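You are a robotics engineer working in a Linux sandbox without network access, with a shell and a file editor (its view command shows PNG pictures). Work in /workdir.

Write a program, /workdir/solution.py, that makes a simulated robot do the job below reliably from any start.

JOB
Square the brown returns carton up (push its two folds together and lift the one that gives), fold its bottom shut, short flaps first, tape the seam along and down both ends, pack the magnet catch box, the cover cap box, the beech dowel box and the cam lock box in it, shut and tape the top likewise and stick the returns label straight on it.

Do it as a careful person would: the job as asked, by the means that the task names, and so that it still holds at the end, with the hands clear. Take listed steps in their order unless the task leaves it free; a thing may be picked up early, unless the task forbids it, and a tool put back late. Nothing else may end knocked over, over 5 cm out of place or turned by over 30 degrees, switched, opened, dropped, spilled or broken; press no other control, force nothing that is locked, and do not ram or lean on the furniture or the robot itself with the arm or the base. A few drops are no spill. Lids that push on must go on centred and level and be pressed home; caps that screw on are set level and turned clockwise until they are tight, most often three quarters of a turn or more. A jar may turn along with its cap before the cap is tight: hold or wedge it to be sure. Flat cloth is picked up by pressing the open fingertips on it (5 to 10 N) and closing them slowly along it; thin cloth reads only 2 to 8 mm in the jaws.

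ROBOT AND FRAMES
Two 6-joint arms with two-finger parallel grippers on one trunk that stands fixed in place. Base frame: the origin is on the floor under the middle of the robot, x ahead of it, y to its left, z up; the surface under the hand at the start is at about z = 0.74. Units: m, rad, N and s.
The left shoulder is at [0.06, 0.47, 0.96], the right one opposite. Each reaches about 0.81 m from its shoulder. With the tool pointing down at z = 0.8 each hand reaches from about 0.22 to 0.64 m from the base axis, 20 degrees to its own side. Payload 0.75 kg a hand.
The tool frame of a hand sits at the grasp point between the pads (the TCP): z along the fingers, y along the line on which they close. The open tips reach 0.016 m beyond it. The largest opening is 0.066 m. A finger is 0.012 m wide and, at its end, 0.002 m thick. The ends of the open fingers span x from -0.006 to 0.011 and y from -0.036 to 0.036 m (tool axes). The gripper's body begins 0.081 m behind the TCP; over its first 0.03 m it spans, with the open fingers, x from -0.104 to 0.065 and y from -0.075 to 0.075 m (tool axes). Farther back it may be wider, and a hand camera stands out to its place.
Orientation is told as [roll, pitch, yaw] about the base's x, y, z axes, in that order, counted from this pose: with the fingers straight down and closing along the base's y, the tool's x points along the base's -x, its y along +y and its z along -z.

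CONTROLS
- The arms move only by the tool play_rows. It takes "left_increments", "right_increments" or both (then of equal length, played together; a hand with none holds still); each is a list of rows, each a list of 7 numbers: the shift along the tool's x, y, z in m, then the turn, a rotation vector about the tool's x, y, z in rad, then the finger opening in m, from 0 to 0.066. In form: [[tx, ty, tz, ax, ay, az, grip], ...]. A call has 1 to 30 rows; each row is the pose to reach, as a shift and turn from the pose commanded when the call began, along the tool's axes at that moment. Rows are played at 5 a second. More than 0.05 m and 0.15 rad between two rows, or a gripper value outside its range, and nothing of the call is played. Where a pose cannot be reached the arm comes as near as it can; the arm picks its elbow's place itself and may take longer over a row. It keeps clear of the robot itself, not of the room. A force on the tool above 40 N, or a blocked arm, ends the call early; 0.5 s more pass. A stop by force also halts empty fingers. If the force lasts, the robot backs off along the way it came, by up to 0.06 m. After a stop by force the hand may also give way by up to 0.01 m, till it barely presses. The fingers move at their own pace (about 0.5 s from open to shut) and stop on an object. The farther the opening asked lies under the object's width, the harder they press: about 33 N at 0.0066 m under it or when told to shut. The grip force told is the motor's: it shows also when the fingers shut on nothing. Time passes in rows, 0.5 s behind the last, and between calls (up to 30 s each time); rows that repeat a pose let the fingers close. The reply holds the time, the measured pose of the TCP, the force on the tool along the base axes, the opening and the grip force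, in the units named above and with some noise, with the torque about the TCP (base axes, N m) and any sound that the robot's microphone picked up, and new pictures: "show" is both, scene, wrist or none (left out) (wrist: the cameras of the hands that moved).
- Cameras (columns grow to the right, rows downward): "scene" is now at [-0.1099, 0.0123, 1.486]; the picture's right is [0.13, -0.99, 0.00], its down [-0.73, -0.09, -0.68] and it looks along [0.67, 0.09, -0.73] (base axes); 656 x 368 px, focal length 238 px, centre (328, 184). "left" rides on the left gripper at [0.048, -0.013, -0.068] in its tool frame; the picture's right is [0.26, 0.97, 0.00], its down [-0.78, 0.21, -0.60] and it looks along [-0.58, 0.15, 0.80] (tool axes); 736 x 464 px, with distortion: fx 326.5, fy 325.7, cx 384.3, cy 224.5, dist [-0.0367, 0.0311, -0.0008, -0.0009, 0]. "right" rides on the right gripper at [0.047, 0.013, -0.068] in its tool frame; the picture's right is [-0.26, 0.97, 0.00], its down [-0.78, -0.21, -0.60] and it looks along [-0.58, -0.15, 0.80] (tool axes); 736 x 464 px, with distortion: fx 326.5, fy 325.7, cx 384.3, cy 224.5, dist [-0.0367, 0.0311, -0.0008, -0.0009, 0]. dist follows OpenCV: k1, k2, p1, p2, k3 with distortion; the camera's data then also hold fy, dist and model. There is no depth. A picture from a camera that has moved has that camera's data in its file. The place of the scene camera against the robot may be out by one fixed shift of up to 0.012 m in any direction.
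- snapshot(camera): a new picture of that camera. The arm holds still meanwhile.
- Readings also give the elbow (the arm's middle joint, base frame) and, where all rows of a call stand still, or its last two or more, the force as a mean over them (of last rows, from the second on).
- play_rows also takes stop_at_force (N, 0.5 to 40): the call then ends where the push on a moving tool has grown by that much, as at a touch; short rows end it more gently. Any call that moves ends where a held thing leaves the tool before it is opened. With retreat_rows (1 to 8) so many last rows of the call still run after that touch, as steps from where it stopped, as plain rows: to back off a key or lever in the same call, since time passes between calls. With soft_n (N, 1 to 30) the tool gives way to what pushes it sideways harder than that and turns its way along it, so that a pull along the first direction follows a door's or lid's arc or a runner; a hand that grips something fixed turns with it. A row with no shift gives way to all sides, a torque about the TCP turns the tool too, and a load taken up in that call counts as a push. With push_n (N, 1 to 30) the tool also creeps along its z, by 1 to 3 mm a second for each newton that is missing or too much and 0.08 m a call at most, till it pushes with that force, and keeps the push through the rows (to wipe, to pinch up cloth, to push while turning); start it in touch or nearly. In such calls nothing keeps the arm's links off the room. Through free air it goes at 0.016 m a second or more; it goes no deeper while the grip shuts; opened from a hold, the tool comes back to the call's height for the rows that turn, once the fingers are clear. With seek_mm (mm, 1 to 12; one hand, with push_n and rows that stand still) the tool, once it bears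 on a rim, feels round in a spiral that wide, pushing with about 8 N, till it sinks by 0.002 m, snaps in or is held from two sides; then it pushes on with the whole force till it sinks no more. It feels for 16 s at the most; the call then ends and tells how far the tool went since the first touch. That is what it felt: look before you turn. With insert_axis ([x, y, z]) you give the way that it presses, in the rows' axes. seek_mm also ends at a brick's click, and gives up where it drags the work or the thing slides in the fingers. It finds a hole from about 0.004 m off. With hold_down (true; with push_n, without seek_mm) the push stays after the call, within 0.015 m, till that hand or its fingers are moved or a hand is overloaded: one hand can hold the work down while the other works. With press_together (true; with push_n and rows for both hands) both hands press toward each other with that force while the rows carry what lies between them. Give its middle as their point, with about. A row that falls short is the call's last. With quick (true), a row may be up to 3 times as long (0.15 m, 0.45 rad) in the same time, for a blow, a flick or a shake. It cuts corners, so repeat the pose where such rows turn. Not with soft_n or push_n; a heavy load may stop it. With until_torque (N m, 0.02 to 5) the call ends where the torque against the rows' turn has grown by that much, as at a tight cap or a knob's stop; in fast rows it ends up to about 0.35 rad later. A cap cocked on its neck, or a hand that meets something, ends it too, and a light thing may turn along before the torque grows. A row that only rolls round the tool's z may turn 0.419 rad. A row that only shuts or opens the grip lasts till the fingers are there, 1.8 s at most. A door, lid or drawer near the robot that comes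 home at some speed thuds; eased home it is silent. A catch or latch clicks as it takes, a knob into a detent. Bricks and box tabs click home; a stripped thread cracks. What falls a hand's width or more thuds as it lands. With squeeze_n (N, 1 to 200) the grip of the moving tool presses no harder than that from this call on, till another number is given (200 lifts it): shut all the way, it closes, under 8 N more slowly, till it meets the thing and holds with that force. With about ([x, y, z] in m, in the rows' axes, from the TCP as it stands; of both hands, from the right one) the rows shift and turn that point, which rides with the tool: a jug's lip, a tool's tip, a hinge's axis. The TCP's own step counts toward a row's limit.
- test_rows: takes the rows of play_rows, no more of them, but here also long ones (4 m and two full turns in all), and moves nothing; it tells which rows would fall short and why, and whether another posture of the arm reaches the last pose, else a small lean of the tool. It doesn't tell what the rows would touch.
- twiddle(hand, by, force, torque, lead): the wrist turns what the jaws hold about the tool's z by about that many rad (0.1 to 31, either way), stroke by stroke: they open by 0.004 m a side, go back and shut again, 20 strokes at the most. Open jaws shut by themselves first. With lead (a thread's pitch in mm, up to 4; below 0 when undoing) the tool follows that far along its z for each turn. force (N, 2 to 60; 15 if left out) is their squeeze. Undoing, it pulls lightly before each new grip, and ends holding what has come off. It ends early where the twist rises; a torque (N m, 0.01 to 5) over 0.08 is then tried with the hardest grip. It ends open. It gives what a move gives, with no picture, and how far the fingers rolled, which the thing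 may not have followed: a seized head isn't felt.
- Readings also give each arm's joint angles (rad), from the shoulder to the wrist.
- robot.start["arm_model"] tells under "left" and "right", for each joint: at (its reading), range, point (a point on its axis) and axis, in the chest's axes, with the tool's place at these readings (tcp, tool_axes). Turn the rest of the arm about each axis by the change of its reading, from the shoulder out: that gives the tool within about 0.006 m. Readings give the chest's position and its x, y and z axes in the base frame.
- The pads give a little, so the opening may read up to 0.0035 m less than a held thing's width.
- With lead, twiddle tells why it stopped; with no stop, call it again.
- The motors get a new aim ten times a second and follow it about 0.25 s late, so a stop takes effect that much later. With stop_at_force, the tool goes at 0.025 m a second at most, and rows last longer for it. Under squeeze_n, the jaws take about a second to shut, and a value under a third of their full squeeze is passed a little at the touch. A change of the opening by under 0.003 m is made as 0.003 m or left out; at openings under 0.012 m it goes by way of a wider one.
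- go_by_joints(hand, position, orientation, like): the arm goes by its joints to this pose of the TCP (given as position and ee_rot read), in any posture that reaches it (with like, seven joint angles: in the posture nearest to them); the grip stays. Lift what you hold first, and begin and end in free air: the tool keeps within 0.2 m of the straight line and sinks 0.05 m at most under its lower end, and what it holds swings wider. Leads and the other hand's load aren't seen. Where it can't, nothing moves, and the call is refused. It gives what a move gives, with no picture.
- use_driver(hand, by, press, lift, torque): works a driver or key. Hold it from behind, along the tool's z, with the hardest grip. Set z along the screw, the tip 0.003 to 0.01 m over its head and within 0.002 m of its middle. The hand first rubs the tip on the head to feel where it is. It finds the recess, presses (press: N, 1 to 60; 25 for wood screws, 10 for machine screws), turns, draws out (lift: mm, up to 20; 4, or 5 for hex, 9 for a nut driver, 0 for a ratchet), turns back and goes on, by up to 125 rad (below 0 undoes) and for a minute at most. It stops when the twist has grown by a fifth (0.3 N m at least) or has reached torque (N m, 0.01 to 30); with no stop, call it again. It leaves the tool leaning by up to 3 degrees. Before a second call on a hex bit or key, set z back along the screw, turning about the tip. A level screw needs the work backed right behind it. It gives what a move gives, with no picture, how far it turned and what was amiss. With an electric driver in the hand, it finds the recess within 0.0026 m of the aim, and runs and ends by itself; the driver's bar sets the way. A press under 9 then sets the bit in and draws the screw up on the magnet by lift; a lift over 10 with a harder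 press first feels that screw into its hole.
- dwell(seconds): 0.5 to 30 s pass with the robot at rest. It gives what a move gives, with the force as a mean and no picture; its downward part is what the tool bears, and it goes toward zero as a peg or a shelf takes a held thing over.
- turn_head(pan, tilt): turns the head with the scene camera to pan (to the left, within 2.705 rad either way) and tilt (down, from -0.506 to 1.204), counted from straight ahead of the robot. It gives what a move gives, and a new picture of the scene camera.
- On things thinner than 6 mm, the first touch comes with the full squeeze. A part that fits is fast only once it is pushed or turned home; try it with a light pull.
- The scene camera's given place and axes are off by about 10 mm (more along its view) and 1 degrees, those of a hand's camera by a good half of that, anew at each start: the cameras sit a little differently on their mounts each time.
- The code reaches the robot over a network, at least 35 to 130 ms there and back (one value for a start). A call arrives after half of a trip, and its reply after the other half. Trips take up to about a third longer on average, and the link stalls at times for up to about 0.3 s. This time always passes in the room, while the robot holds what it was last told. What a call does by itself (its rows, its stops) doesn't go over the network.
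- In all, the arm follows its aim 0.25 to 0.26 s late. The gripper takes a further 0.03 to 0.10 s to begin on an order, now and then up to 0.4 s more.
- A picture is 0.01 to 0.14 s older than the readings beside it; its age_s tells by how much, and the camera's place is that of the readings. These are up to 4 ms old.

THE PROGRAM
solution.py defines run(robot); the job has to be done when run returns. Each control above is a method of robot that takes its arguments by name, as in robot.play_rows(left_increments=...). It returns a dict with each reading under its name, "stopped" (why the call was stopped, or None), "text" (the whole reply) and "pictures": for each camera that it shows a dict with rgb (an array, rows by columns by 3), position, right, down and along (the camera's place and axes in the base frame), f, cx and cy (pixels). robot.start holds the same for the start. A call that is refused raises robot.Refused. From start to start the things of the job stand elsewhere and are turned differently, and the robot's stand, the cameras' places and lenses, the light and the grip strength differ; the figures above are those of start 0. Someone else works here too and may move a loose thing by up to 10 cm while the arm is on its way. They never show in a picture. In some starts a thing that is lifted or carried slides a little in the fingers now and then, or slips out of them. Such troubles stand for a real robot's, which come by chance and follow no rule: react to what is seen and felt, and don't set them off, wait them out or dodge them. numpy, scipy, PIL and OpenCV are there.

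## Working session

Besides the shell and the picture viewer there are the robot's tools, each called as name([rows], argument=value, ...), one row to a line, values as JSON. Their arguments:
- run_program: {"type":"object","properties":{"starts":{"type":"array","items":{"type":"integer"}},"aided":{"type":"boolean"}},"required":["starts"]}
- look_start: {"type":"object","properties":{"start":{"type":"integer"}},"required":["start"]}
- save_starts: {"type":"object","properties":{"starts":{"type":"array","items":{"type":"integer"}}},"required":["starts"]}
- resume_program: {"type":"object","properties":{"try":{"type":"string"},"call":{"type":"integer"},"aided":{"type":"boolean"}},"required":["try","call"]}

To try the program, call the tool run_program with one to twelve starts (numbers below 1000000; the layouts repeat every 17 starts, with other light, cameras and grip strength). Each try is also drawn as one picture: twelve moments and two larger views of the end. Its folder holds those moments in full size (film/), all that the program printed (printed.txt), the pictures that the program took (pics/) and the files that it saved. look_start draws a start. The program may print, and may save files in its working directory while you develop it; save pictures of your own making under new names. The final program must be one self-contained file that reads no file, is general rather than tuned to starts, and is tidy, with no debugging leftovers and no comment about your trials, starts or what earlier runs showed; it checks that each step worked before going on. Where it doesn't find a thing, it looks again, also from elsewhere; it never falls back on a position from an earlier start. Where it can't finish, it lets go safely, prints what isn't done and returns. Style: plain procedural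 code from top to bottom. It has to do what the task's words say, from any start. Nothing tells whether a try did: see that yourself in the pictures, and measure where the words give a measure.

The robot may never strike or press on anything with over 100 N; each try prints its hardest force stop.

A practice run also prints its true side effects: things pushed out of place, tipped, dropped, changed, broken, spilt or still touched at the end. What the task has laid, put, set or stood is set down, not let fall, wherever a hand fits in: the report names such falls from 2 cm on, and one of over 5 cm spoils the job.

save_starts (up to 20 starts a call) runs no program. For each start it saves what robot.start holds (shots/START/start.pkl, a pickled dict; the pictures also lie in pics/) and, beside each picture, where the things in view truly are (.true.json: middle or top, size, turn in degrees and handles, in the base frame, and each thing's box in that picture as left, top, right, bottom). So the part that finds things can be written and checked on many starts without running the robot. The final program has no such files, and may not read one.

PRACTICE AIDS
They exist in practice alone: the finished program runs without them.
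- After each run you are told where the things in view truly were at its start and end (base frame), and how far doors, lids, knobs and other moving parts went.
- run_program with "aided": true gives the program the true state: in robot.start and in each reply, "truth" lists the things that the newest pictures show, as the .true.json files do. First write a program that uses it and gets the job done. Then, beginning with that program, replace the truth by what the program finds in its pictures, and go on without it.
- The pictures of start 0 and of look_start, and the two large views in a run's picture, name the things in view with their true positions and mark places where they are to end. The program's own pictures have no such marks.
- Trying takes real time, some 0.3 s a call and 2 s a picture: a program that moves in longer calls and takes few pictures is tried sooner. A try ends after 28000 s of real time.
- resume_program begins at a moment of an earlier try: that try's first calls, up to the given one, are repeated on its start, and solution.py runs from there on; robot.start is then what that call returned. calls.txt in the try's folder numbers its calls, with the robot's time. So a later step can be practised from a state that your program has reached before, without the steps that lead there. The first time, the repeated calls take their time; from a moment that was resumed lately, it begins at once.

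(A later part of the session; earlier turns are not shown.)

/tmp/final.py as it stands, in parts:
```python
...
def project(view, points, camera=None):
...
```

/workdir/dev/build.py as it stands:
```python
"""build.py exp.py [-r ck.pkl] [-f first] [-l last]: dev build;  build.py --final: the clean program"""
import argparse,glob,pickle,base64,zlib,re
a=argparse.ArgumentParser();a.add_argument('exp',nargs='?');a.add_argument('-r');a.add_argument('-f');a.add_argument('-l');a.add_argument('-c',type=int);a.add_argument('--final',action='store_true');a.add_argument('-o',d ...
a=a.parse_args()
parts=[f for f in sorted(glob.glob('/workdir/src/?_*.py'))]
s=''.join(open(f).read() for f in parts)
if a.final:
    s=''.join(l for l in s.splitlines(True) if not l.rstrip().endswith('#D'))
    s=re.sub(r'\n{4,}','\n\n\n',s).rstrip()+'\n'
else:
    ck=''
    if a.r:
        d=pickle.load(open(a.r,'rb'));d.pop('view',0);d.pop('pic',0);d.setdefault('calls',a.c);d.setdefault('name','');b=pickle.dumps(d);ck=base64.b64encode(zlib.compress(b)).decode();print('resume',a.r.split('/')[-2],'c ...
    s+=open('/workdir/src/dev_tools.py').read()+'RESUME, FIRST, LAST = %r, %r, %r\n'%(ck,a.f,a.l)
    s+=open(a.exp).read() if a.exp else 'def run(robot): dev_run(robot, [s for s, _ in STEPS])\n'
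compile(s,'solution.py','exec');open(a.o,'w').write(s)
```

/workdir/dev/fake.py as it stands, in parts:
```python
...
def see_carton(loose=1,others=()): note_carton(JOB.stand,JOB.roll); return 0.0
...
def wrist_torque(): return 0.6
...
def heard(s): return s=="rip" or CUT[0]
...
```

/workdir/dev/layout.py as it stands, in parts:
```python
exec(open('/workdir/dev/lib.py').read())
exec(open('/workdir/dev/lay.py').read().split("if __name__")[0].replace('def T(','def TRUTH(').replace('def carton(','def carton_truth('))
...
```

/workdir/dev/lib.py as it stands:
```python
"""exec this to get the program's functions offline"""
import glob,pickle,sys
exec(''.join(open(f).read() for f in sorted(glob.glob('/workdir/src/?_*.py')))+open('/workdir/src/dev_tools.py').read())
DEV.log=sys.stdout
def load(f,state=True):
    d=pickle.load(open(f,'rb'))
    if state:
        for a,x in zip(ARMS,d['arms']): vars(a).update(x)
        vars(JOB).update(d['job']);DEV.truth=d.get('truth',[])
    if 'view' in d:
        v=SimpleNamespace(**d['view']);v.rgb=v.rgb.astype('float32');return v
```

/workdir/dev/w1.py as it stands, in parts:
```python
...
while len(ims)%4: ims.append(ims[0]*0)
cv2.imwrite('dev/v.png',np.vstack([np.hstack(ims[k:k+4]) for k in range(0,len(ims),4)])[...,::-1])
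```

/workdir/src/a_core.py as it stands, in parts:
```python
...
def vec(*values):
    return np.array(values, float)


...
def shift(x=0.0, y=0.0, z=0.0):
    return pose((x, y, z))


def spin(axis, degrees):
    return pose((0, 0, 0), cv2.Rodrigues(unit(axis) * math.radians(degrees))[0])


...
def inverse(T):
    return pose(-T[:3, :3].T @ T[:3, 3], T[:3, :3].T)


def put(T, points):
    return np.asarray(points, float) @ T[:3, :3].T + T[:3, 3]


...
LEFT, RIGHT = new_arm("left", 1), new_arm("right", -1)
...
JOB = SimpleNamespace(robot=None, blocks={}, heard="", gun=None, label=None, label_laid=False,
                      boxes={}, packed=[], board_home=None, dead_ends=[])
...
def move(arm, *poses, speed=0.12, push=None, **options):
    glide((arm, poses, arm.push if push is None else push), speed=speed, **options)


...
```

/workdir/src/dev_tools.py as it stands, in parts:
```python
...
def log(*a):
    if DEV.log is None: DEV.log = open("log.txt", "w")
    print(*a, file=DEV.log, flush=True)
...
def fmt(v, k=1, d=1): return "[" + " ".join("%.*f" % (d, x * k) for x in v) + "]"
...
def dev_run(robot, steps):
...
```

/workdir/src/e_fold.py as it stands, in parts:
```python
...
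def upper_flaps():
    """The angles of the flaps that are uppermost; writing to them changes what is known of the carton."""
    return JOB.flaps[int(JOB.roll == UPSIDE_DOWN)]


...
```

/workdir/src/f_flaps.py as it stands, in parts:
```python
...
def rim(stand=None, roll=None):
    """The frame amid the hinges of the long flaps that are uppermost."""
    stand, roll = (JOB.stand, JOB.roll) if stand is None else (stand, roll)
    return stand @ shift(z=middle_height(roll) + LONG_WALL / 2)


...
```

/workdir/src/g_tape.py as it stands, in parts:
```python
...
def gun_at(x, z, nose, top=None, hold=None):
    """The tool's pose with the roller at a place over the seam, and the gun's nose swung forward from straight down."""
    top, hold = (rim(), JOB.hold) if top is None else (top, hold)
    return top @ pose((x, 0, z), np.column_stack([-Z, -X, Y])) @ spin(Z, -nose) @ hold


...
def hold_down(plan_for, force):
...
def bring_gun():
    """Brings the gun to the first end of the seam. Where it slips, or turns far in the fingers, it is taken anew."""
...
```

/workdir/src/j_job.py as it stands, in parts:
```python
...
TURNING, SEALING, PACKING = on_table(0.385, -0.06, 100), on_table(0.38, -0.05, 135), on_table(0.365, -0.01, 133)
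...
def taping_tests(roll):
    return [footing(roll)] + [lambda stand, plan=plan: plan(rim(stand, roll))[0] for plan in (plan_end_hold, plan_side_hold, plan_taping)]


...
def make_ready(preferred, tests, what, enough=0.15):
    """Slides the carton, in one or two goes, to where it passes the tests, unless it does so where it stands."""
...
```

```bash
cd /workdir && cat src/j_job.py
```

```text
# ---------------------------------------------------------------- places for the work

TURNING, SEALING, PACKING = on_table(0.385, -0.06, 100), on_table(0.38, -0.05, 135), on_table(0.365, -0.01, 133)


def footing(roll):
    """The test that the carton stands clear of other things, and well back from the table's edge."""
    points = carton_points(roll)
    return lambda stand: min(room_for(points, [stand]), (stand[0, 3] - JOB.edge - 0.065) / 0.025)


def turning_test(first_roll, last_roll):
    return lambda stand: plan_turn(stand, first_roll, stand, last_roll)[0]


def sliding_test(roll, other=None):
    """The test that the carton can be slid to another stand, or else swivelled a little."""
    return lambda stand: plan_slide(stand, either(other, stand @ spin(Z, 12)), roll)[0]


def taping_tests(roll):
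    return [footing(roll)] + [lambda stand, plan=plan: plan(rim(stand, roll))[0] for plan in (plan_end_hold, plan_side_hold, plan_taping)]


def sealing_tests(roll):
    return taping_tests(roll) + [lambda stand: plan_short_folds(rim(stand, roll))[0],
                                 lambda stand: plan_long_folds(rim(stand, roll), -30 * (roll == UPRIGHT))[0]]


def labelling_tests():
    return [footing(UPRIGHT), lambda stand: max(plan_laying(roll, stand)[0] for roll in (90, -90))]


def packing_tests():
    return ([footing(UPRIGHT), lambda stand: plan_spreading(rim(stand, UPRIGHT))[0]]
            + [lambda stand, slot=slot: plan_packing(stand, slot)[0] for slot in SLOTS[len(JOB.packed):]]
            + [lambda stand, name=name: plan_picking(name, stand)[0] for name in BOX_INKS if name not in JOB.packed]
            + [lambda stand, side=side: plan_closing_up(stand, side)[0] for side in (1, -1)])


def way_aside():
    """The best move for the board: away from the carton's place and onto free table."""
    def worth(move_by):
        moved = put(pose(move_by) @ JOB.board, corners((-0.1, -0.1, -BOARD[2]), (0.1, 0.1, -BOARD[2]), 20)[::20])
        new = moved[np.abs(put(inverse(JOB.board), moved)[:, :2]).max(axis=1) > 0.115]
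        return min(np.mean(sample(hue(view), project(view, new)) < 0.2), 0.85) + min(plan_board_drag(move_by)[0], 0.2)

    view = find_board()
    return pose(max((0.07 * spin(Z, heading)[:3, 0] for heading in (70, 90, 50, 110)), key=worth))


def place_for(preferred, tests, what):
    """The best place for the carton. The board is drawn aside for a while if that makes a poor place a good deal better."""
    score, place = best_place(preferred, tests)
    if score < 0.28 and JOB.board_home is None:
        aside = way_aside()
        imagine_board(aside)
        better = best_place(preferred, tests)[0]
        imagine_board(inverse(aside))
        log("   PLACE", what, "%.2f" % score, "aside %.2f" % better)  #D
        if better > max(score, 0) + 0.1:
            JOB.board_home = JOB.board
            drag_board(aside @ JOB.board)
            score, place = best_place(preferred, tests)
    log("   PLACE", what, "%.2f" % score, "" if place is None else "(%.3f %.3f %.0f)" % (*place[:2, 3], yaw_of(place)))  #D
    if place is None:
        raise Trouble(f"there is no room to {what}")
    return place


def make_ready(preferred, tests, what, enough=0.15):
    """Slides the carton, in one or two goes, to where it passes the tests, unless it does so where it stands."""
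    for _ in range(3):
        score = min(test(JOB.stand) for test in tests)
        log("   ready", what, "%.2f" % score)  #D
        if score > enough:
            return
        goal = place_for(preferred, tests, what)
        if score > 0 and min(test(goal) for test in tests) < score + 0.1:
            return
        if plan_slide(JOB.stand, goal, JOB.roll)[0] < 0.1:
            legs = [lambda stand: plan_slide(JOB.stand, stand, JOB.roll)[0], sliding_test(JOB.roll, goal)]
            slide_carton(place_for(blend(JOB.stand, goal, 0.5), [footing(JOB.roll)] + legs, "slide the carton"))
        slide_carton(goal)


# ---------------------------------------------------------------- the job

def look_round():
    """Finds all the things, so as to keep clear of them."""
    find_board()
    survey_boxes(list(BOX_INKS), JOB.board[:3, 3])
    park(LEFT)
    find_label()
    find_gun()
    park(RIGHT)


def make_room():
    """Makes sure, while the table is still clear, that there will be a place to pack the carton."""
    JOB.skew, JOB.flaps = 0.0, np.zeros((2, 4))
    place_for(PACKING, packing_tests(), "pack the carton")


def put_board_back():
    if JOB.board_home is not None:
        find_board()
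        if apart(JOB.board, JOB.board_home) > 0.016:
            drag_board(JOB.board_home)


def lying_flat():
    """The flat carton's pose, with room for the fingers at its folds; None if it does not lie flat."""
    flat = see_flat()
    for enough in (0.15, 0.02, 0.02):
        if flat is None or plan_breaking(flat)[0] > enough:
            break
        tests = [lambda goal: room_for(FLAT_POINTS, [goal]) + 0.5, lambda goal: plan_breaking(goal)[0],
                 lambda goal: plan_dragging(flat, goal)[0]]
        drag_flat(flat, place_for(flat, tests, "get at the carton's folds"))
        flat = see_flat()
    return flat


def square_up():
    flat = lying_flat()
    if flat is not None:
        JOB.skew, JOB.flaps = 0.0, np.zeros((2, 4))
        JOB.blocks.pop("carton", None)
        tests = [footing(LYING), lambda stand: plan_opening(flat, stand @ spin(Z, -90))[0], turning_test(LYING, UPSIDE_DOWN)]
        goal = place_for(blend(flat @ spin(Z, 90), TURNING, 0.7), tests, "open the carton") @ spin(Z, -90)
        note_carton(flat @ spin(Z, 90), LYING)
        del JOB.blocks["carton"]
        open_past_square(break_open(flat), goal, SQUARING)
        park(LEFT, RIGHT)
    see_carton(others=[(LYING, skew) for skew in (-20, -40, -60)])
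    if abs(JOB.skew) > 8:
        raise Trouble("the carton does not stay square")


def turn_over(roll, *later_tests):
    """Gives the carton a quarter turn, to a place that suits what comes later."""
    first = JOB.roll
    if first != roll % 360:
        make_ready(TURNING, [footing(first), turning_test(first, roll)], "turn the carton")
        tests = [footing(roll), lambda goal: plan_turn(JOB.stand, first, goal, roll)[0], *later_tests]
        turn_carton(place_for(TURNING, tests, "turn the carton"), roll)


def turn_upside_down():
    turn_over(UPSIDE_DOWN, sliding_test(UPSIDE_DOWN))


def fold_shut():
    """The long flaps do not go down unless the short ones have stayed level."""
    tests, points = sealing_tests(JOB.roll), carton_points(JOB.roll)
    if JOB.packed and JOB.board_home is not None:
        tests.append(lambda stand: distance(put(stand, points), board_blocks(JOB.board_home)) / 0.015 + 0.5)
    for _ in range(3):
        make_ready(SEALING, tests, "shut the carton")
        if upper_flaps()[LONG].max() < 20:
            fold_short_flaps()
        fold_long_flaps()
        if upper_flaps()[LONG].min() > 30:
            return
    raise Trouble("the long flaps do not fold down")


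def tape_shut():
    make_ready(SEALING, taping_tests(JOB.roll)[1:], "tape the carton", 0.02)
    tape_seam()


def turn_on_side():
    turn_over(270, turning_test(270, 360), sliding_test(UPRIGHT))


def turn_upright():
    turn_over(360, sliding_test(UPRIGHT))


def open_top():
    make_ready(PACKING, packing_tests(), "pack the carton")
    spread_long_flaps()
    if upper_flaps()[LONG].max() > -15:
        raise Trouble("the long flaps do not stay spread")


def pack_boxes():
    survey_boxes([name for name in BOX_INKS if name not in JOB.packed], JOB.board[:3, 3])
    for name in BOX_INKS:
        if name not in JOB.packed:
            slot = SLOTS[len(JOB.packed)]
            if min(plan_picking(name, JOB.stand)[0], plan_packing(JOB.stand, slot)[0]) <= 0:
                make_ready(PACKING, packing_tests(), "pack the carton")
            pack_box(name, slot)


def stick_label():
    if not JOB.label_laid:
        if not RIGHT.holds:
            make_ready(SEALING, labelling_tests(), "label the carton", 0.02)
            find_label()
            take_label()
        lay_label()


STEPS = [(calibrate, "finding the carton"), (look_round, "finding the other things"),
         (make_room, "making room"), (square_up, "squaring the carton up"),
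         (turn_upside_down, "turning it upside down"), (fold_shut, "folding the bottom shut"),
         (tape_shut, "taping the bottom"), (turn_on_side, "turning it on its side"), (turn_upright, "turning it upright"),
         (open_top, "opening the top"), (pack_boxes, "packing the boxes"), (close_up_boxes, "pushing the boxes together"),
         (fold_shut, "folding the top shut"), (tape_shut, "taping the top"), (stick_label, "sticking the label on"),
         (press_label, "pressing the label down"), (put_board_back, "putting the board back")]


def back_off():
    """Draws the hands back from whatever they touch, puts a box or the gun back, and parks the arms."""
    for arm in ARMS:
        relax(arm)
        if arm.holds != "label" and arm.width < 0.01:
            empty_hand(arm)
    with suppress(Trouble):
        glide(*((arm, [arm.goal] * 2) for arm in ARMS))
    for arm in ARMS:
        with suppress(Trouble):
            move(arm, raised(arm.goal @ shift(z=-0.02), 0.01), raised(arm.goal @ shift(z=-0.04), 0.05), speed=0.05)
    for arm, put_back in ((LEFT, put_box_back), (RIGHT, put_gun_back)):
        try:
            if arm.holds not in (None, "label"):
                put_back()
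            park(arm)
        except Trouble:
            go_by_joints(arm, best_posture(arm, [parked(arm)])[1])


def persist(step):
    """Tries a step up to four times, each time from parked arms and with a new look at the carton."""
    JOB.dead_ends = []
    for tries_left in (3, 2, 1, 0):
        try:
            if tries_left < 3 and "carton" in JOB.blocks:
                see_carton(12)
            return step()
        except Trouble as why:
            log("   TROUBLE", why)  #D
            back_off()
            if not tries_left:
                raise


def run(robot):
    steps = list(STEPS)
    try:
        begin(robot)
        while steps:
            persist(steps[0][0])
            steps.pop(0)
    except Trouble as why:
        print(f"Stopped, as {why}. Not done: {', '.join(what for _, what in steps)}.")
        with suppress(Trouble):
            if RIGHT.holds == "label":
                put_label_back()
            park(LEFT, RIGHT)
            put_board_back()
```

```bash
cd /workdir && cat > dev/x1.py <<'E'
def go(x, z, nose, px=0, pz=0, y=0, tag=""):
    top = rim()
    T = top @ shift(0, y / 1000) @ inverse(top) @ gun_at(x / 1000, z / 1000, nose)
    JOB.heard = ""
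    try: move(RIGHT, T, push=top[:3, :3] @ vec(px, 0, pz), speed=0.04)
    except Trouble as why: tag += " STOP"
    p = put(inverse(top) @ RIGHT.pose, RIGHT.point) * 1000
    log("  X %s (%d,%d|%.0f,%.0f) -> %.0f,%.0f,%.0f T%.0f w%.1f %s" % (tag, x, z, px, pz, *p, 100 * wrist_torque(), RIGHT.width * 1000, JOB.heard.upper()))
    return JOB.heard
def away():
    go(-130, 30, 12, tag="away"); go(-160, 70, 10, tag="away"); go(-200, 110, 10, tag="away"); go(-145, 40, 10, tag="back")
def prepare():
    make_ready(SEALING, taping_tests(JOB.roll)[1:], "tape the carton", 0.02)
    JOB.tape, JOB.heard = SimpleNamespace(offset=np.zeros(3), pull=0.0, aside=0.0, stops=0, anchored=False), ""
    hold_down(plan_end_hold, 10)
    upper_flaps()[:] = 90
    see_carton()
    bring_gun()
    go(-145, 40, 10)
def top_tests():
    log("  X -- land, roll in 4 mm steps")
    go(-100, 24, 12); go(-100, 14, 12, 0, -2); go(-100, 14, 12, 0, -3.5); go(-100, 14, 12, 0, -5)
    for x in range(-96, -59, 4): go(x, 14, 12, 1, -5)
    log("  X -- roll back"); 
    for x in (-66, -72, -80, -90, -100): go(x, 14, 12, -1, -5)
    log("  X -- hops")
    x = -100
    for hop in (0, 12, 24, -36, 45):
        go(x, 24, 12); x += hop; go(x, 24, 12); go(x, 14, 12, 0, -5, tag="hop %d" % hop)
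    go(x, 24, 12); away()
def wall_tests():
    for nose, z0 in ((15, -48), (25, -48)):
        log("  X -- wall nose", nose)
        go(-140, z0, nose); go(-126, z0, nose)
        for f in (2, 3, 4, 5, 6): go(-121, z0, nose, f)
        for z in range(z0 + 6, 1, 6): go(-121, z, nose, 6, 1)
        go(-119, 6, nose, 5, 1); go(-116, 11, nose, 4, -1); go(-112, 14, nose, 3, -3); go(-106, 14, nose, 2, -5); go(-98, 14, nose, 1, -5); go(-90, 14, nose, 1, -5)
        go(-90, 24, 12); away()
def run(robot): dev_run(robot, [tape_shut, prepare, top_tests, wall_tests])
E
python3 dev/build.py dev/x1.py -r runs/083_start115/ck_tape_shut.pkl -f prepare; grep "^==" runs/083_start115/log.txt
```

```text
resume 083_start115 call 307
== calibrate call 6 t=8 real 8
== look_round call 58 t=117 real 118
== make_room call 73 t=156 real 176
== square_up call 73 t=156 real 189
== turn_upside_down call 236 t=380 real 446
== fold_shut call 253 t=423 real 495
== tape_shut call 307 t=526 real 634
```

resume_program(try="083_start115", call=307, aided=true)

```text
start 115: the program ran to its end; ended at 675 s after 111 calls; force stops 0; side effects: returns board was pushed out of place; returns back bottom is still touched; returns gun is still touched; picture: runs/084_start115/film.png
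truly, at the start (base frame, m): brown returns carton middle [0.429, -0.068, 0.742], turned -83.0 degrees; magnet catch box middle [0.475, 0.247, 0.767], turned -180.0 degrees; brown returns carton inside top [0.385, -0.073, 0.818], turned -83.0 degrees; cover cap box middle [0.371, 0.246, 0.767], turned -180.0 degrees; beech dowel box middle [0.475, 0.151, 0.767], turned -180.0 degrees; cam lock box middle [0.371, 0.15, 0.767], turned -180.0 degrees; returns label middle [0.573, -0.428, 0.815], turned -80.0 degrees; returns board middle [0.423, 0.198, 0.744], turned -180.0 degrees; brown returns carton front bottom flap middle [0.341, -0.078, 0.742], turned to 0.0 degrees (shut 90.0, open 0.0); brown returns carton left bottom flap middle [0.341, -0.047, 0.748], turned to 0.0 degrees (shut 90.0, open 0.0); brown returns carton back bottom flap middle [0.358, -0.227, 0.751], turned to 0.0 degrees (shut 90.0, open 0.0); brown returns carton left wall middle [0.426, -0.038, 0.748], turned to 2.0 degrees (shut 90.0, open 0.0); brown returns carton back wall middle [0.447, -0.217, 0.751], turned to 178.0 degrees (shut 90.0, open 0.0); brown returns carton left top flap middle [0.51, -0.028, 0.748], turned to 0.0 degrees (shut 90.0, open 0.0); brown returns carton front top flap middle [0.518, -0.057, 0.742], turned to 0.0 degrees (shut 90.0, open 0.0); brown returns carton back top flap middle [0.535, -0.206, 0.751], turned to 0.0 degrees (shut 90.0, open 0.0)
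truly, at the end (base frame, m): brown returns carton middle [0.318, -0.093, 0.866], turned -48.0 degrees; magnet catch box middle [0.496, 0.313, 0.767], turned 178.0 degrees; cover cap box middle [0.39, 0.311, 0.767], turned -174.0 degrees; beech dowel box middle [0.494, 0.203, 0.767], turned 180.0 degrees; cam lock box middle [0.39, 0.203, 0.767], turned 180.0 degrees; returns label middle [0.573, -0.428, 0.815], turned -80.0 degrees; brown returns carton left bottom flap middle [0.329, 0.007, 0.912], turned to 92.2 degrees (shut 90.0, open 0.0); red tape gun middle [0.53, -0.204, 1.083], turned 128.0 degrees; brown returns carton left wall middle [0.304, 0.036, 0.866], turned to 88.0 degrees (shut 90.0, open 0.0); brown returns carton front bottom flap middle [0.346, -0.067, 0.917], turned to 90.2 degrees (shut 90.0, open 0.0); brown returns carton back bottom flap middle [0.406, -0.019, 0.917], turned to 90.5 degrees (shut 90.0, open 0.0); brown returns carton back wall middle [0.435, 0.007, 0.866], turned to 92.0 degrees (shut 90.0, open 0.0); brown returns carton left top flap middle [0.304, 0.036, 0.781], turned to 0.0 degrees (shut 90.0, open 0.0); brown returns carton back top flap middle [0.434, 0.006, 0.778], turned to 1.9 degrees (shut 90.0, open 0.0); brown returns carton front top flap middle [0.318, -0.093, 0.778], turned to -0.1 degrees (shut 90.0, open 0.0); returns board middle [0.442, 0.251, 0.744], turned 180.0 degrees
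truly, parts that move: brown returns carton front bottom flap turns from 90 (shut) to 0 (open) degrees: 0 at the start, -3.6 to 90.4 on the way, 90.2 at the end; brown returns carton left bottom flap turns from 90 (shut) to 0 (open) degrees: 0 at the start, 0 to 154.2 on the way, 92.2 at the end; brown returns carton back bottom flap turns from 90 (shut) to 0 (open) degrees: 0 at the start, -3 to 90.5 on the way, 90.5 at the end; brown returns carton left wall turns from 90 (shut) to 0 (open) degrees: 2 at the start, 2 to 135 on the way, 88 at the end; brown returns carton back wall turns from 90 (shut) to 0 (open) degrees: 178 at the start, 45 to 178 on the way, 92 at the end; brown returns carton left top flap turns from 90 (shut) to 0 (open) degrees: 0 at the start, 0 to 0 on the way, 0 at the end; brown returns carton front top flap turns from 90 (shut) to 0 (open) degrees: 0 at the start, -0.6 to 3.2 on the way, -0.1 at the end; brown returns carton back top flap turns from 90 (shut) to 0 (open) degrees: 0 at the start, 0 to 2 on the way, 1.9 at the end
```

```bash
cd /workdir && grep -E "^  X|in hand|TROUBLE" runs/084_start115/log.txt | sed 's/^  X //' | cut -c1-70
```

```text
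   in hand 0.66 1 [3 1 2 -0 1 -5] w21.7
   in hand 0.63 18 [3 1 1 -0 109 -9] w21.7
 (-145,40|0,0) -> -145,1,35 T6 w21.7 
-- land, roll in 4 mm steps
 (-100,24|0,0) -> -100,1,19 T10 w21.7 
 (-100,14|0,-2) -> -102,-0,13 T-12 w21.7 
 (-100,14|0,-4) -> -102,-0,13 T-28 w21.7  RIP
 (-100,14|0,-5) -> -103,-0,12 T-40 w21.7 
 (-96,14|1,-5) -> -102,0,13 T-29 w21.7 
 (-92,14|1,-5) -> -102,0,13 T-19 w21.7 
 (-88,14|1,-5) -> -101,1,13 T-12 w21.7 
 (-84,14|1,-5) -> -82,2,14 T-60 w21.7 
 (-80,14|1,-5) -> -78,2,14 T-55 w21.7  RIP
 (-76,14|1,-5) -> -75,3,13 T-51 w21.7 
 (-72,14|1,-5) -> -70,2,13 T-46 w21.7 
 (-68,14|1,-5) -> -66,2,12 T-42 w21.7 
 (-64,14|1,-5) -> -62,2,12 T-38 w21.7  RIP
 (-60,14|1,-5) -> -58,2,12 T-38 w21.7 
-- roll back
 (-66,14|-1,-5) -> -68,3,11 T-54 w22.0  RIP
 (-72,14|-1,-5) -> -73,2,9 T-50 w22.0 
 (-80,14|-1,-5) -> -82,3,8 T-57 w22.4 
 (-90,14|-1,-5) -> -92,3,7 T-57 w22.4  RIP
 (-100,14|-1,-5) -> -103,3,8 T-59 w22.4 
-- hops
 (-100,24|0,0) -> -101,4,19 T-3 w21.7 
 (-100,24|0,0) -> -101,4,20 T-3 w21.7 
hop 0 (-100,14|0,-5) -> -115,7,2 T3 w21.7 
 (-100,24|0,0) -> -102,5,19 T-22 w21.7 
 (-88,24|0,0) -> -86,5,18 T-19 w21.7 
hop 12 (-88,14|0,-5) -> -87,2,13 T-49 w21.7 
 (-88,24|0,0) -> -85,2,18 T3 w21.7 
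 (-64,24|0,0) -> -64,2,18 T11 w21.7 
hop 24 (-64,14|0,-5) -> -64,1,12 T-47 w21.7  RIP
 (-64,24|0,0) -> -63,0,18 T-17 w21.7 
 (-100,24|0,0) -> -100,1,26 T0 w21.7 
hop -36 (-100,14|0,-5) -> -105,2,11 T-53 w21.7  RIP
 (-100,24|0,0) -> -103,1,18 T5 w21.7 
 (-55,24|0,0) -> -55,2,18 T8 w21.7 
hop 45 (-55,14|0,-5) -> -54,0,12 T-43 w21.7  RIP
 (-55,24|0,0) -> -54,3,16 T0 w21.7 
away (-130,30|0,0) -> -130,-0,32 T5 w21.7 
away (-160,70|0,0) -> -160,2,63 T-4 w21.7  SNAP
away (-200,110|0,0) -> -199,1,113 T-1 w21.7 
back (-145,40|0,0) -> -143,1,38 T-2 w21.7 
-- wall nose 15
 (-140,-48|0,0) -> -140,2,-46 T2 w21.7 
 (-126,-48|0,0) -> -126,1,-50 T-6 w21.7 
 (-121,-48|2,0) -> -117,2,-52 T20 w21.7  RIP
 (-121,-48|3,0) -> -115,2,-52 T34 w21.7 
 (-121,-48|4,0) -> -114,4,-52 T35 w21.7 
 (-121,-48|5,0) -> -113,3,-52 T51 w21.7 
 (-121,-48|6,0) -> -111,4,-51 T60 w21.7 
 (-121,-42|6,1) -> -108,1,-43 T55 w22.0 
 (-121,-36|6,1) -> -108,0,-36 T52 w22.0 
 (-121,-30|6,1) -> -107,2,-30 T55 w22.0 
 (-121,-24|6,1) -> -108,0,-24 T50 w22.0 
 (-121,-18|6,1) -> -108,0,-17 T52 w22.0 
 (-121,-12|6,1) -> -108,0,-11 T50 w22.0 
 (-121,-6|6,1) -> -108,1,-6 T55 w22.0 
 (-121,0|6,1) -> -107,-0,-1 T57 w22.0 
 (-119,6|5,1) -> -104,-1,10 T35 w22.0 
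 (-116,11|4,-1) -> -104,1,11 T4 w22.0 
 (-112,14|3,-3) -> -106,0,9 T-2 w21.7 
 (-106,14|2,-5) -> -112,6,-2 T14 w21.7  SNAP, RIP
 (-98,14|1,-5) -> -112,8,-9 T23 w21.7 
 (-90,14|1,-5) -> -108,8,-12 T32 w22.0  RIP
 (-90,24|0,0) -> -92,2,18 T-9 w21.7  RIP
away (-130,30|0,0) -> -130,1,31 T-1 w21.7 
away (-160,70|0,0) -> -160,1,62 T13 w21.7 
away (-200,110|0,0) -> -199,2,111 T10 w21.7  SNAP
back (-145,40|0,0) -> -145,3,36 T-23 w21.7 
-- wall nose 25
 (-140,-48|0,0) -> -139,2,-46 T7 w21.7 
 (-126,-48|0,0) -> -124,3,-54 T5 w21.7 
 (-121,-48|2,0) -> -114,2,-52 T10 w21.7 
 (-121,-48|3,0) -> -114,2,-52 T25 w21.7 
 (-121,-48|4,0) -> -114,3,-52 T40 w21.7 
 (-121,-48|5,0) -> -114,3,-52 T52 w21.7 
 (-121,-48|6,0) -> -112,3,-50 T59 w21.7 
 (-121,-42|6,1) -> -108,2,-41 T64 w22.0 
 (-121,-36|6,1) -> -108,1,-36 T62 w22.0 
 (-121,-30|6,1) -> -107,1,-29 T55 w22.0  RIP
 (-121,-24|6,1) -> -108,1,-21 T50 w22.0 
 (-121,-18|6,1) -> -107,1,-15 T50 w22.0 
 (-121,-12|6,1) -> -108,2,-9 T50 w22.0 
 (-121,-6|6,1) -> -108,2,-5 T53 w22.0  RIP
 (-121,0|6,1) -> -108,1,3 T48 w22.0 
 (-119,6|5,1) -> -107,0,9 T32 w22.0 
 (-116,11|4,-1) -> -105,-0,14 T3 w22.0 
 (-112,14|3,-3) -> -107,0,11 T-9 w21.7 
 (-106,14|2,-5) -> -113,6,-3 T14 w21.7  RIP
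 (-98,14|1,-5) -> -113,7,-9 T26 w21.7 
 (-90,14|1,-5) -> -108,7,-13 T37 w22.0  RIP
 (-90,24|0,0) -> -90,0,18 T3 w21.7 
away (-130,30|0,0) -> -129,1,32 T8 w21.7 
away (-160,70|0,0) -> -158,0,63 T7 w21.7 
away (-200,110|0,0) -> -199,0,110 T18 w21.7  SNAP
back (-145,40|0,0) -> -144,0,38 T-7 w21.7 
```

```bash
cd /workdir && cat > dev/x2.py <<'E'
def go(x, z, nose, px=0, pz=0, yaw=0, roll=0):
    top = rim(); c = top @ shift(x / 1000, 0, z / 1000)
    T = c @ spin(Z, yaw) @ spin(X, roll) @ inverse(c) @ gun_at(x / 1000, z / 1000, nose)
    JOB.heard = ""; tag = ""
    try: move(RIGHT, T, push=top[:3, :3] @ vec(px, 0, pz), speed=0.04)
    except Trouble as why: tag = "STOP"
    p = put(inverse(top) @ RIGHT.pose, RIGHT.point) * 1000
    return "%.0f,%.0f T%.0f%s%s" % (p[0], p[2], 100 * wrist_torque(), "".join(w[0].upper() for w in JOB.heard.replace(",", " ").split()), tag)
def prepare():
    make_ready(SEALING, taping_tests(JOB.roll)[1:], "tape the carton", 0.02)
    JOB.tape, JOB.heard = SimpleNamespace(offset=np.zeros(3), pull=0.0, aside=0.0, stops=0, anchored=False), ""
    hold_down(plan_end_hold, 10)
    upper_flaps()[:] = 90
    see_carton()
    bring_gun()
def wall_tests():
    for nose, yaw, f in [(15, 0, 3), (15, 5, 4), (15, -5, 4), (25, 0, 3), (25, 5, 4), (25, -5, 4), (35, 0, 4), (5, 0, 4), (15, 10, 4), (15, -10, 4), (25, 0, 6), (15, 0, 6)]:
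        go(-140, -48, nose, yaw=yaw); go(-128, -48, nose, yaw=yaw)
        out = [go(-121, -48, nose, f, yaw=yaw)] + [go(-121, z, nose, f, 1.5, yaw=yaw) for z in (-38, -28, -18, -8, 0)]
        go(-130, 0, nose, yaw=yaw); s = go(-160, 50, 10) + go(-200, 110, 10); go(-145, 40, 10)
        log("  X n%d y%d f%d: " % (nose, yaw, f), " | ".join(out), "S" * ("S" in s), "w%.1f" % (RIGHT.width * 1000))
        see_carton()
def run(robot): dev_run(robot, [tape_shut, prepare, wall_tests])
E
python3 dev/build.py dev/x2.py -r runs/083_start115/ck_tape_shut.pkl -f prepare
```

```text
resume 083_start115 call 307
```

resume_program(try="083_start115", call=307, aided=true)

```text
start 115: the program ran to its end; ended at 796 s after 175 calls; force stops 0; side effects: returns board was pushed out of place; returns back bottom is still touched; returns front bottom is still touched; returns gun is still touched; returns gun does not stay where it was left; picture: runs/085_start115/film.png
truly, at the start (base frame, m): brown returns carton middle [0.429, -0.068, 0.742], turned -83.0 degrees; magnet catch box middle [0.475, 0.247, 0.767], turned -180.0 degrees; brown returns carton inside top [0.385, -0.073, 0.818], turned -83.0 degrees; cover cap box middle [0.371, 0.246, 0.767], turned -180.0 degrees; beech dowel box middle [0.475, 0.151, 0.767], turned -180.0 degrees; cam lock box middle [0.371, 0.15, 0.767], turned -180.0 degrees; returns label middle [0.573, -0.428, 0.815], turned -80.0 degrees; returns board middle [0.423, 0.198, 0.744], turned -180.0 degrees; brown returns carton front bottom flap middle [0.341, -0.078, 0.742], turned to 0.0 degrees (shut 90.0, open 0.0); brown returns carton left bottom flap middle [0.341, -0.047, 0.748], turned to 0.0 degrees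 (shut 90.0, open 0.0); brown returns carton back bottom flap middle [0.358, -0.227, 0.751], turned to 0.0 degrees (shut 90.0, open 0.0); brown returns carton left wall middle [0.426, -0.038, 0.748], turned to 2.0 degrees (shut 90.0, open 0.0); brown returns carton back wall middle [0.447, -0.217, 0.751], turned to 178.0 degrees (shut 90.0, open 0.0); brown returns carton left top flap middle [0.51, -0.028, 0.748], turned to 0.0 degrees (shut 90.0, open 0.0); brown returns carton front top flap middle [0.518, -0.057, 0.742], turned to 0.0 degrees (shut 90.0, open 0.0); brown returns carton back top flap middle [0.535, -0.206, 0.751], turned to 0.0 degrees (shut 90.0, open 0.0)
truly, at the end (base frame, m): brown returns carton middle [0.318, -0.093, 0.866], turned -48.0 degrees; magnet catch box middle [0.496, 0.313, 0.767], turned 178.0 degrees; cover cap box middle [0.39, 0.311, 0.767], turned -174.0 degrees; beech dowel box middle [0.494, 0.203, 0.767], turned 180.0 degrees; cam lock box middle [0.39, 0.203, 0.767], turned 180.0 degrees; returns label middle [0.573, -0.428, 0.815], turned -80.0 degrees; brown returns carton left bottom flap middle [0.329, 0.007, 0.912], turned to 91.6 degrees (shut 90.0, open 0.0); red tape gun middle [0.531, -0.205, 1.088], turned 126.0 degrees; brown returns carton left wall middle [0.304, 0.036, 0.866], turned to 88.0 degrees (shut 90.0, open 0.0); brown returns carton front bottom flap middle [0.346, -0.067, 0.918], turned to 88.2 degrees (shut 90.0, open 0.0); brown returns carton back bottom flap middle [0.407, -0.018, 0.917], turned to 90.4 degrees (shut 90.0, open 0.0); brown returns carton back wall middle [0.435, 0.007, 0.866], turned to 92.0 degrees (shut 90.0, open 0.0); brown returns carton left top flap middle [0.304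, 0.036, 0.781], turned to 0.0 degrees (shut 90.0, open 0.0); brown returns carton back top flap middle [0.434, 0.007, 0.778], turned to 1.8 degrees (shut 90.0, open 0.0); brown returns carton front top flap middle [0.318, -0.093, 0.778], turned to -0.3 degrees (shut 90.0, open 0.0); returns board middle [0.442, 0.251, 0.744], turned 180.0 degrees
truly, parts that move: brown returns carton front bottom flap turns from 90 (shut) to 0 (open) degrees: 0 at the start, 0 to 88.2 on the way, 88.2 at the end; brown returns carton left bottom flap turns from 90 (shut) to 0 (open) degrees: 0 at the start, 0 to 91.7 on the way, 91.6 at the end; brown returns carton back bottom flap turns from 90 (shut) to 0 (open) degrees: 0 at the start, 0 to 90.4 on the way, 90.4 at the end; brown returns carton left wall turns from 90 (shut) to 0 (open) degrees: 2 at the start, 2 to 88 on the way, 88 at the end; brown returns carton back wall turns from 90 (shut) to 0 (open) degrees: 178 at the start, 92 to 178 on the way, 92 at the end; brown returns carton left top flap turns from 90 (shut) to 0 (open) degrees: 0 at the start, 0 to 0 on the way, 0 at the end; brown returns carton front top flap turns from 90 (shut) to 0 (open) degrees: 0 at the start, -0.3 to 1.3 on the way, -0.3 at the end; brown returns carton back top flap turns from 90 (shut) to 0 (open) degrees: 0 at the start, 0 to 1.9 on the way, 1.8 at the end
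```

```bash
cd /workdir && grep -E "^  X|in hand|TROUBLE|carton r" runs/085_start115/log.txt | sed 's/^  X //; s/skew.*ERR/ERR/' | cut -c1-150
```

```text
    carton r180 (0.385 -0.044 132.2) ERR [9.9 1.1] -0.5 skew -2.1
    carton r180 (0.385 -0.044 132.2) ERR [9.7 0.4] -0.3 skew -2.1
   in hand 0.66 1 [3 1 1 -0 1 -6] w21.7
   in hand 0.58 1 [3 1 2 -0 11 -8] w21.7
n15 y0 f3:  -115,-50 T15 | -114,-37 T28 | -114,-27 T34 | -114,-16 T32 | -114,-6 T35 | -108,7 T2  w21.7
    carton r180 (0.385 -0.043 132.2) ERR [9.0 -0.1] -0.3 skew -2.1
n15 y5 f4:  -115,-51 T23 | -115,-37 T53 | -115,-27 T50 | -115,-18 T53 | -114,-7 T47 | -109,6 T26  w21.7
    carton r180 (0.386 -0.043 132.2) ERR [9.2 0.1] -0.3 skew -2.0
n15 y-5 f4:  -113,-50 T28R | -112,-37 T50 | -112,-28 T49 | -113,-17 T40 | -112,-6 T41 | -111,4 T27 S w21.7
    carton r180 (0.386 -0.043 132.2) ERR [9.3 0.2] -0.3 skew -2.0
n25 y0 f3:  -113,-50 T19 | -113,-34 T29 | -114,-26 T26 | -113,-15 T28 | -114,-5 T25 | -110,7 T2  w21.7
    carton r180 (0.386 -0.043 132.0) ERR [9.4 0.4] -0.5 skew -2.0
n25 y5 f4:  -114,-48 T14 | -114,-36 T51 | -113,-27 T51 | -114,-17 T53 | -114,-8 T56 | -114,-0 T56  w21.7
    carton r180 (0.386 -0.043 132.1) ERR [9.4 0.4] -0.4 skew -2.0
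n25 y-5 f4:  -113,-50 T18 | -113,-37 T47 | -113,-27 T45 | -113,-18 T43 | -113,-7 T44 | -111,4 T36  w21.7
    carton r180 (0.386 -0.043 132.1) ERR [9.4 0.5] -0.4 skew -2.0
n35 y0 f4:  -113,-50 T22 | -113,-34 T37 | -113,-25 T38 | -113,-16 T37 | -113,-3 T28 | -109,8 T16  w21.7
    carton r180 (0.386 -0.042 132.0) ERR [9.5 0.5] -0.4 skew -2.0
n5 y0 f4:  -112,-51 T23 | -113,-38 T51 | -114,-29 T54 | -113,-20 T57 | -113,-8 T54 | -112,1 T50  w21.7
    carton r180 (0.386 -0.042 132.0) ERR [9.5 0.6] -0.4 skew -2.0
n15 y10 f4:  -116,-51 T27 | -116,-37 T50 | -115,-28 T57 | -115,-19 T57 | -115,-8 T52 | -114,1 T49  w21.7
    carton r180 (0.386 -0.042 132.1) ERR [9.4 0.6] -0.5 skew -2.0
n15 y-10 f4:  -114,-46 T29R | -114,-36 T46 | -114,-27 T50 | -114,-17 T50 | -113,-8 T52 | -113,2 T43R S w21.7
    carton r180 (0.386 -0.042 132.0) ERR [9.5 0.6] -0.5 skew -2.0
n25 y0 f6:  -112,-47 T27 | -110,-34 T46R | -109,-25 T44 | -110,-14 T48 | -109,-4 T49 | -108,6 T48R S w21.7
    carton r180 (0.386 -0.042 132.0) ERR [9.8 0.7] -0.5 skew -2.0
n15 y0 f6:  -110,-50 T52 | -108,-36 T57 | -108,-26 T57 | -108,-15 T58 | -107,-6 T62 | -107,2 T58  w21.7
    carton r180 (0.386 -0.042 132.0) ERR [9.8 0.6] -0.6 skew -2.0
```

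```bash
cd /workdir && python3 - <<'E'
s=open('dev/x2.py').read()
s=s.replace('return "%.0f,%.0f T%.0f%s%s" % (p[0], p[2], 100 * wrist_torque(),','return "%.0f T%.0f w%.0f%s%s" % (p[0], 100 * wrist_torque(), RIGHT.width * 10000 - 216,')
a=s.index('    for nose, yaw, f in'); b=s.index('def run(')
s=s[:a]+'''    for nose, yaw, f in [(35, 0, 4), (35, 0, 6), (45, 0, 3), (45, 0, 4.5), (45, 0, 6), (55, 0, 3), (55, 0, 4.5), (55, 0, 6), (25, 0, 5), (25, -6, 5), (35, 6, 5), (35, -6, 5), (45, 8, 5), (45, -8, 5)]:
      try:
        go(-145, 40, nose); go(-140, -48, nose, yaw=yaw); out = [go(-126, -48, nose, yaw=yaw)]
        out += [go(-114, -48, nose, f, yaw=yaw)] + [go(-114, z, nose, f, 1.0, yaw=yaw) for z in (-37, -26, -15, -4)]
        go(-130, -4, nose, yaw=yaw); s = go(-160, 50, 10) + go(-200, 110, 10); go(-145, 40, 10)
        log("  X n%d y%d f%.1f: " % (nose, yaw, f), " | ".join(out), "S" * ("S" in s), "%.0f" % (1000 * see_carton()))
      except Trouble as why: log("  X", nose, why)
'''+s[b:]
open('dev/x3.py','w').write(s)
E
python3 dev/build.py dev/x3.py -r runs/083_start115/ck_tape_shut.pkl -f prepare
```

```text
resume 083_start115 call 307
```

resume_program(try="083_start115", call=307, aided=true)

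```text
start 115: the program ran to its end; ended at 890 s after 201 calls; force stops 0; side effects: returns board was pushed out of place; returns back bottom is still touched; returns front bottom is still touched; returns gun is still touched; returns gun does not stay where it was left; picture: runs/086_start115/film.png
truly, at the start (base frame, m): brown returns carton middle [0.429, -0.068, 0.742], turned -83.0 degrees; magnet catch box middle [0.475, 0.247, 0.767], turned -180.0 degrees; brown returns carton inside top [0.385, -0.073, 0.818], turned -83.0 degrees; cover cap box middle [0.371, 0.246, 0.767], turned -180.0 degrees; beech dowel box middle [0.475, 0.151, 0.767], turned -180.0 degrees; cam lock box middle [0.371, 0.15, 0.767], turned -180.0 degrees; returns label middle [0.573, -0.428, 0.815], turned -80.0 degrees; returns board middle [0.423, 0.198, 0.744], turned -180.0 degrees; brown returns carton front bottom flap middle [0.341, -0.078, 0.742], turned to 0.0 degrees (shut 90.0, open 0.0); brown returns carton left bottom flap middle [0.341, -0.047, 0.748], turned to 0.0 degrees (shut 90.0, open 0.0); brown returns carton back bottom flap middle [0.358, -0.227, 0.751], turned to 0.0 degrees (shut 90.0, open 0.0); brown returns carton left wall middle [0.426, -0.038, 0.748], turned to 2.0 degrees (shut 90.0, open 0.0); brown returns carton back wall middle [0.447, -0.217, 0.751], turned to 178.0 degrees (shut 90.0, open 0.0); brown returns carton left top flap middle [0.51, -0.028, 0.748], turned to 0.0 degrees (shut 90.0, open 0.0); brown returns carton front top flap middle [0.518, -0.057, 0.742], turned to 0.0 degrees (shut 90.0, open 0.0); brown returns carton back top flap middle [0.535, -0.206, 0.751], turned to 0.0 degrees (shut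 90.0, open 0.0)
truly, at the end (base frame, m): brown returns carton middle [0.318, -0.093, 0.866], turned -48.0 degrees; magnet catch box middle [0.496, 0.313, 0.767], turned 178.0 degrees; cover cap box middle [0.39, 0.311, 0.767], turned -174.0 degrees; beech dowel box middle [0.494, 0.203, 0.767], turned 180.0 degrees; cam lock box middle [0.39, 0.203, 0.767], turned 180.0 degrees; returns label middle [0.573, -0.428, 0.815], turned -80.0 degrees; brown returns carton left bottom flap middle [0.329, 0.007, 0.912], turned to 91.6 degrees (shut 90.0, open 0.0); brown returns carton left wall middle [0.304, 0.036, 0.866], turned to 88.0 degrees (shut 90.0, open 0.0); brown returns carton front bottom flap middle [0.346, -0.067, 0.918], turned to 88.6 degrees (shut 90.0, open 0.0); brown returns carton back bottom flap middle [0.406, -0.019, 0.917], turned to 90.4 degrees (shut 90.0, open 0.0); red tape gun middle [0.529, -0.199, 1.052], turned 120.0 degrees; brown returns carton back wall middle [0.434, 0.007, 0.866], turned to 92.0 degrees (shut 90.0, open 0.0); brown returns carton left top flap middle [0.304, 0.036, 0.781], turned to 0.0 degrees (shut 90.0, open 0.0); brown returns carton back top flap middle [0.434, 0.006, 0.778], turned to 1.4 degrees (shut 90.0, open 0.0); brown returns carton front top flap middle [0.318, -0.093, 0.778], turned to -0.0 degrees (shut 90.0, open 0.0); brown returns carton right wall middle [0.448, -0.122, 0.866], turned to 88.0 degrees (shut 90.0, open 0.0)
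truly, parts that move: brown returns carton front bottom flap turns from 90 (shut) to 0 (open) degrees: 0 at the start, 0 to 88.6 on the way, 88.6 at the end; brown returns carton left bottom flap turns from 90 (shut) to 0 (open) degrees: 0 at the start, 0 to 91.7 on the way, 91.6 at the end; brown returns carton back bottom flap turns from 90 (shut) to 0 (open) degrees: 0 at the start, 0 to 90.4 on the way, 90.4 at the end; brown returns carton left wall turns from 90 (shut) to 0 (open) degrees: 2 at the start, 2 to 88 on the way, 88 at the end; brown returns carton back wall turns from 90 (shut) to 0 (open) degrees: 178 at the start, 92 to 178 on the way, 92 at the end; brown returns carton left top flap turns from 90 (shut) to 0 (open) degrees: 0 at the start, 0 to 0 on the way, 0 at the end; brown returns carton front top flap turns from 90 (shut) to 0 (open) degrees: 0 at the start, 0 to 1.3 on the way, -0 at the end; brown returns carton back top flap turns from 90 (shut) to 0 (open) degrees: 0 at the start, 0 to 1.6 on the way, 1.4 at the end
```

```bash
cd /workdir && grep -E "^  X|in hand|TROUBLE" runs/086_start115/log.txt | sed 's/^  X //; s/skew.*ERR/ERR/' | cut -c1-150
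```

```text
   in hand 0.65 1 [3 1 2 -0 13 -5] w21.7
   in hand 0.58 1 [3 1 2 -0 37 -8] w21.7
n35 y0 f4.0:  -127 T-1 w1 | -113 T30 w1 | -111 T50 w1R | -111 T47 w1 | -111 T45 w4 | -110 T41 w4R S 0
n35 y0 f6.0:  -127 T-2 w1 | -109 T49 w4 | -105 T58 w8R | -105 T55 w8R | -105 T52 w8 | -104 T49 w8R S 0
n45 y0 f3.0:  -124 T2 w1 | -114 T37 w1 | -114 T58 w1R | -114 T46 w1 | -114 T53 w1 | -114 T52 w1R S 0
n45 y0 f4.5:  -125 T7 w1 | -116 T34 w4 | -111 T56 w8 | -111 T63 w8R | -111 T62 w8 | -111 T60 w11 S 0
n45 y0 f6.0:  -123 T3 w1 | -111 T49 w11 | -106 T64 w15 | -106 T57 w15 | -107 T59 w18R | -106 T57 w18R S 0
n55 y0 f3.0:  -124 T4 w1 | -122 T44 w1 | -118 T66 w8 | -117 T63 w8 | -115 T61 w11R | -114 T60 w11R S 0
n55 y0 f4.5:  -125 T11 w1 | -120 T43 w8 | -115 T69 w15 | -113 T68 w15 | -113 T68 w18 | -113 T62 w18R S 0
n55 y0 f6.0:  -126 T5 w1 | -116 T53 w18 | -111 T72 w25 | -110 T73 w25 | -110 T70 w25 | -109 T61 w25  0
n25 y0 f5.0:  -127 T-3 w1 | -110 T54 w11 | -105 T67 w11 | -105 T64 w11 | -105 T60 w11 | -105 T59 w11  0
n25 y-6 f5.0:  -127 T-10 w1 | -108 T47 w11 | -105 T64 w11 | -104 T59 w15 | -104 T58 w15 | -104 T55 w15  0
n35 y6 f5.0:  -128 T7 w1 | -114 T54 w15 | -109 T62 w18 | -109 T72 w18 | -109 T69 w18 | -109 T69 w18  0
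n35 y-6 f5.0:  -128 T10 w1 | -112 T55 w18 | -108 T62 w18 | -108 T69 w18 | -108 T67 w18 | -107 T63 w18  0
n45 y8 f5.0:  -135 T24 w1 | -115 T52 w22 | -111 T66 w25 | -110 T52 w29 | -110 T60 w29 | -109 T60 w29  0
n45 y-8 f5.0:  -136 T36 w1 | -114 T59 w25 | -110 T74 w29 | -110 T72 w29 | -109 T76 w29 | -109 T76 w29  0
```

```bash
cd /workdir && python3 - <<'E'
exec(open('/workdir/dev/lib.py').read())
ims=[]
fs=sorted(glob.glob('runs/083_start11[56]/v0*r_look_round.pkl'))+sorted(glob.glob('runs/083_start10[2379]/v0*r_look_round.pkl'))
last={}
for f in fs: last[f.split('/')[1]]=f
for f in list(last.values())[:4]:
    v=load(f)
    ck=pickle.load(open(f.rsplit('/',1)[0]+'/ck_make_room.pkl','rb')); G=ck['job']['gun']
    u,w=np.meshgrid(np.arange(-0.11,0.04,0.00025),np.arange(0.08,-0.04,-0.00025))
    pts=put(G,np.stack([u,w,0*u+0.025],-1).reshape(-1,3))
    px=project(v,pts).reshape(*u.shape,2).astype('float32')
    im=cv2.remap(v.rgb,px[...,0],px[...,1],cv2.INTER_CUBIC).clip(0,255).astype('uint8').copy()
    cv2.circle(im,(440,320),48,(0,255,0),1)
    print(f, fmt(put(inverse(G),v.camera[:3,3]),1000))
    ims.append(im)
cv2.imwrite('dev/v.png',np.vstack([np.hstack(ims[k:k+2]) for k in (0,2)])[...,::-1])
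E
```

```text
runs/083_start115/v030r_look_round.pkl [-177.3 65.8 297.9]
runs/083_start116/v031r_look_round.pkl [-185.9 62.6 294.7]
runs/083_start102/v030r_look_round.pkl [-180.3 55.8 296.6]
runs/083_start103/v031r_look_round.pkl [-177.0 43.9 299.6]
```

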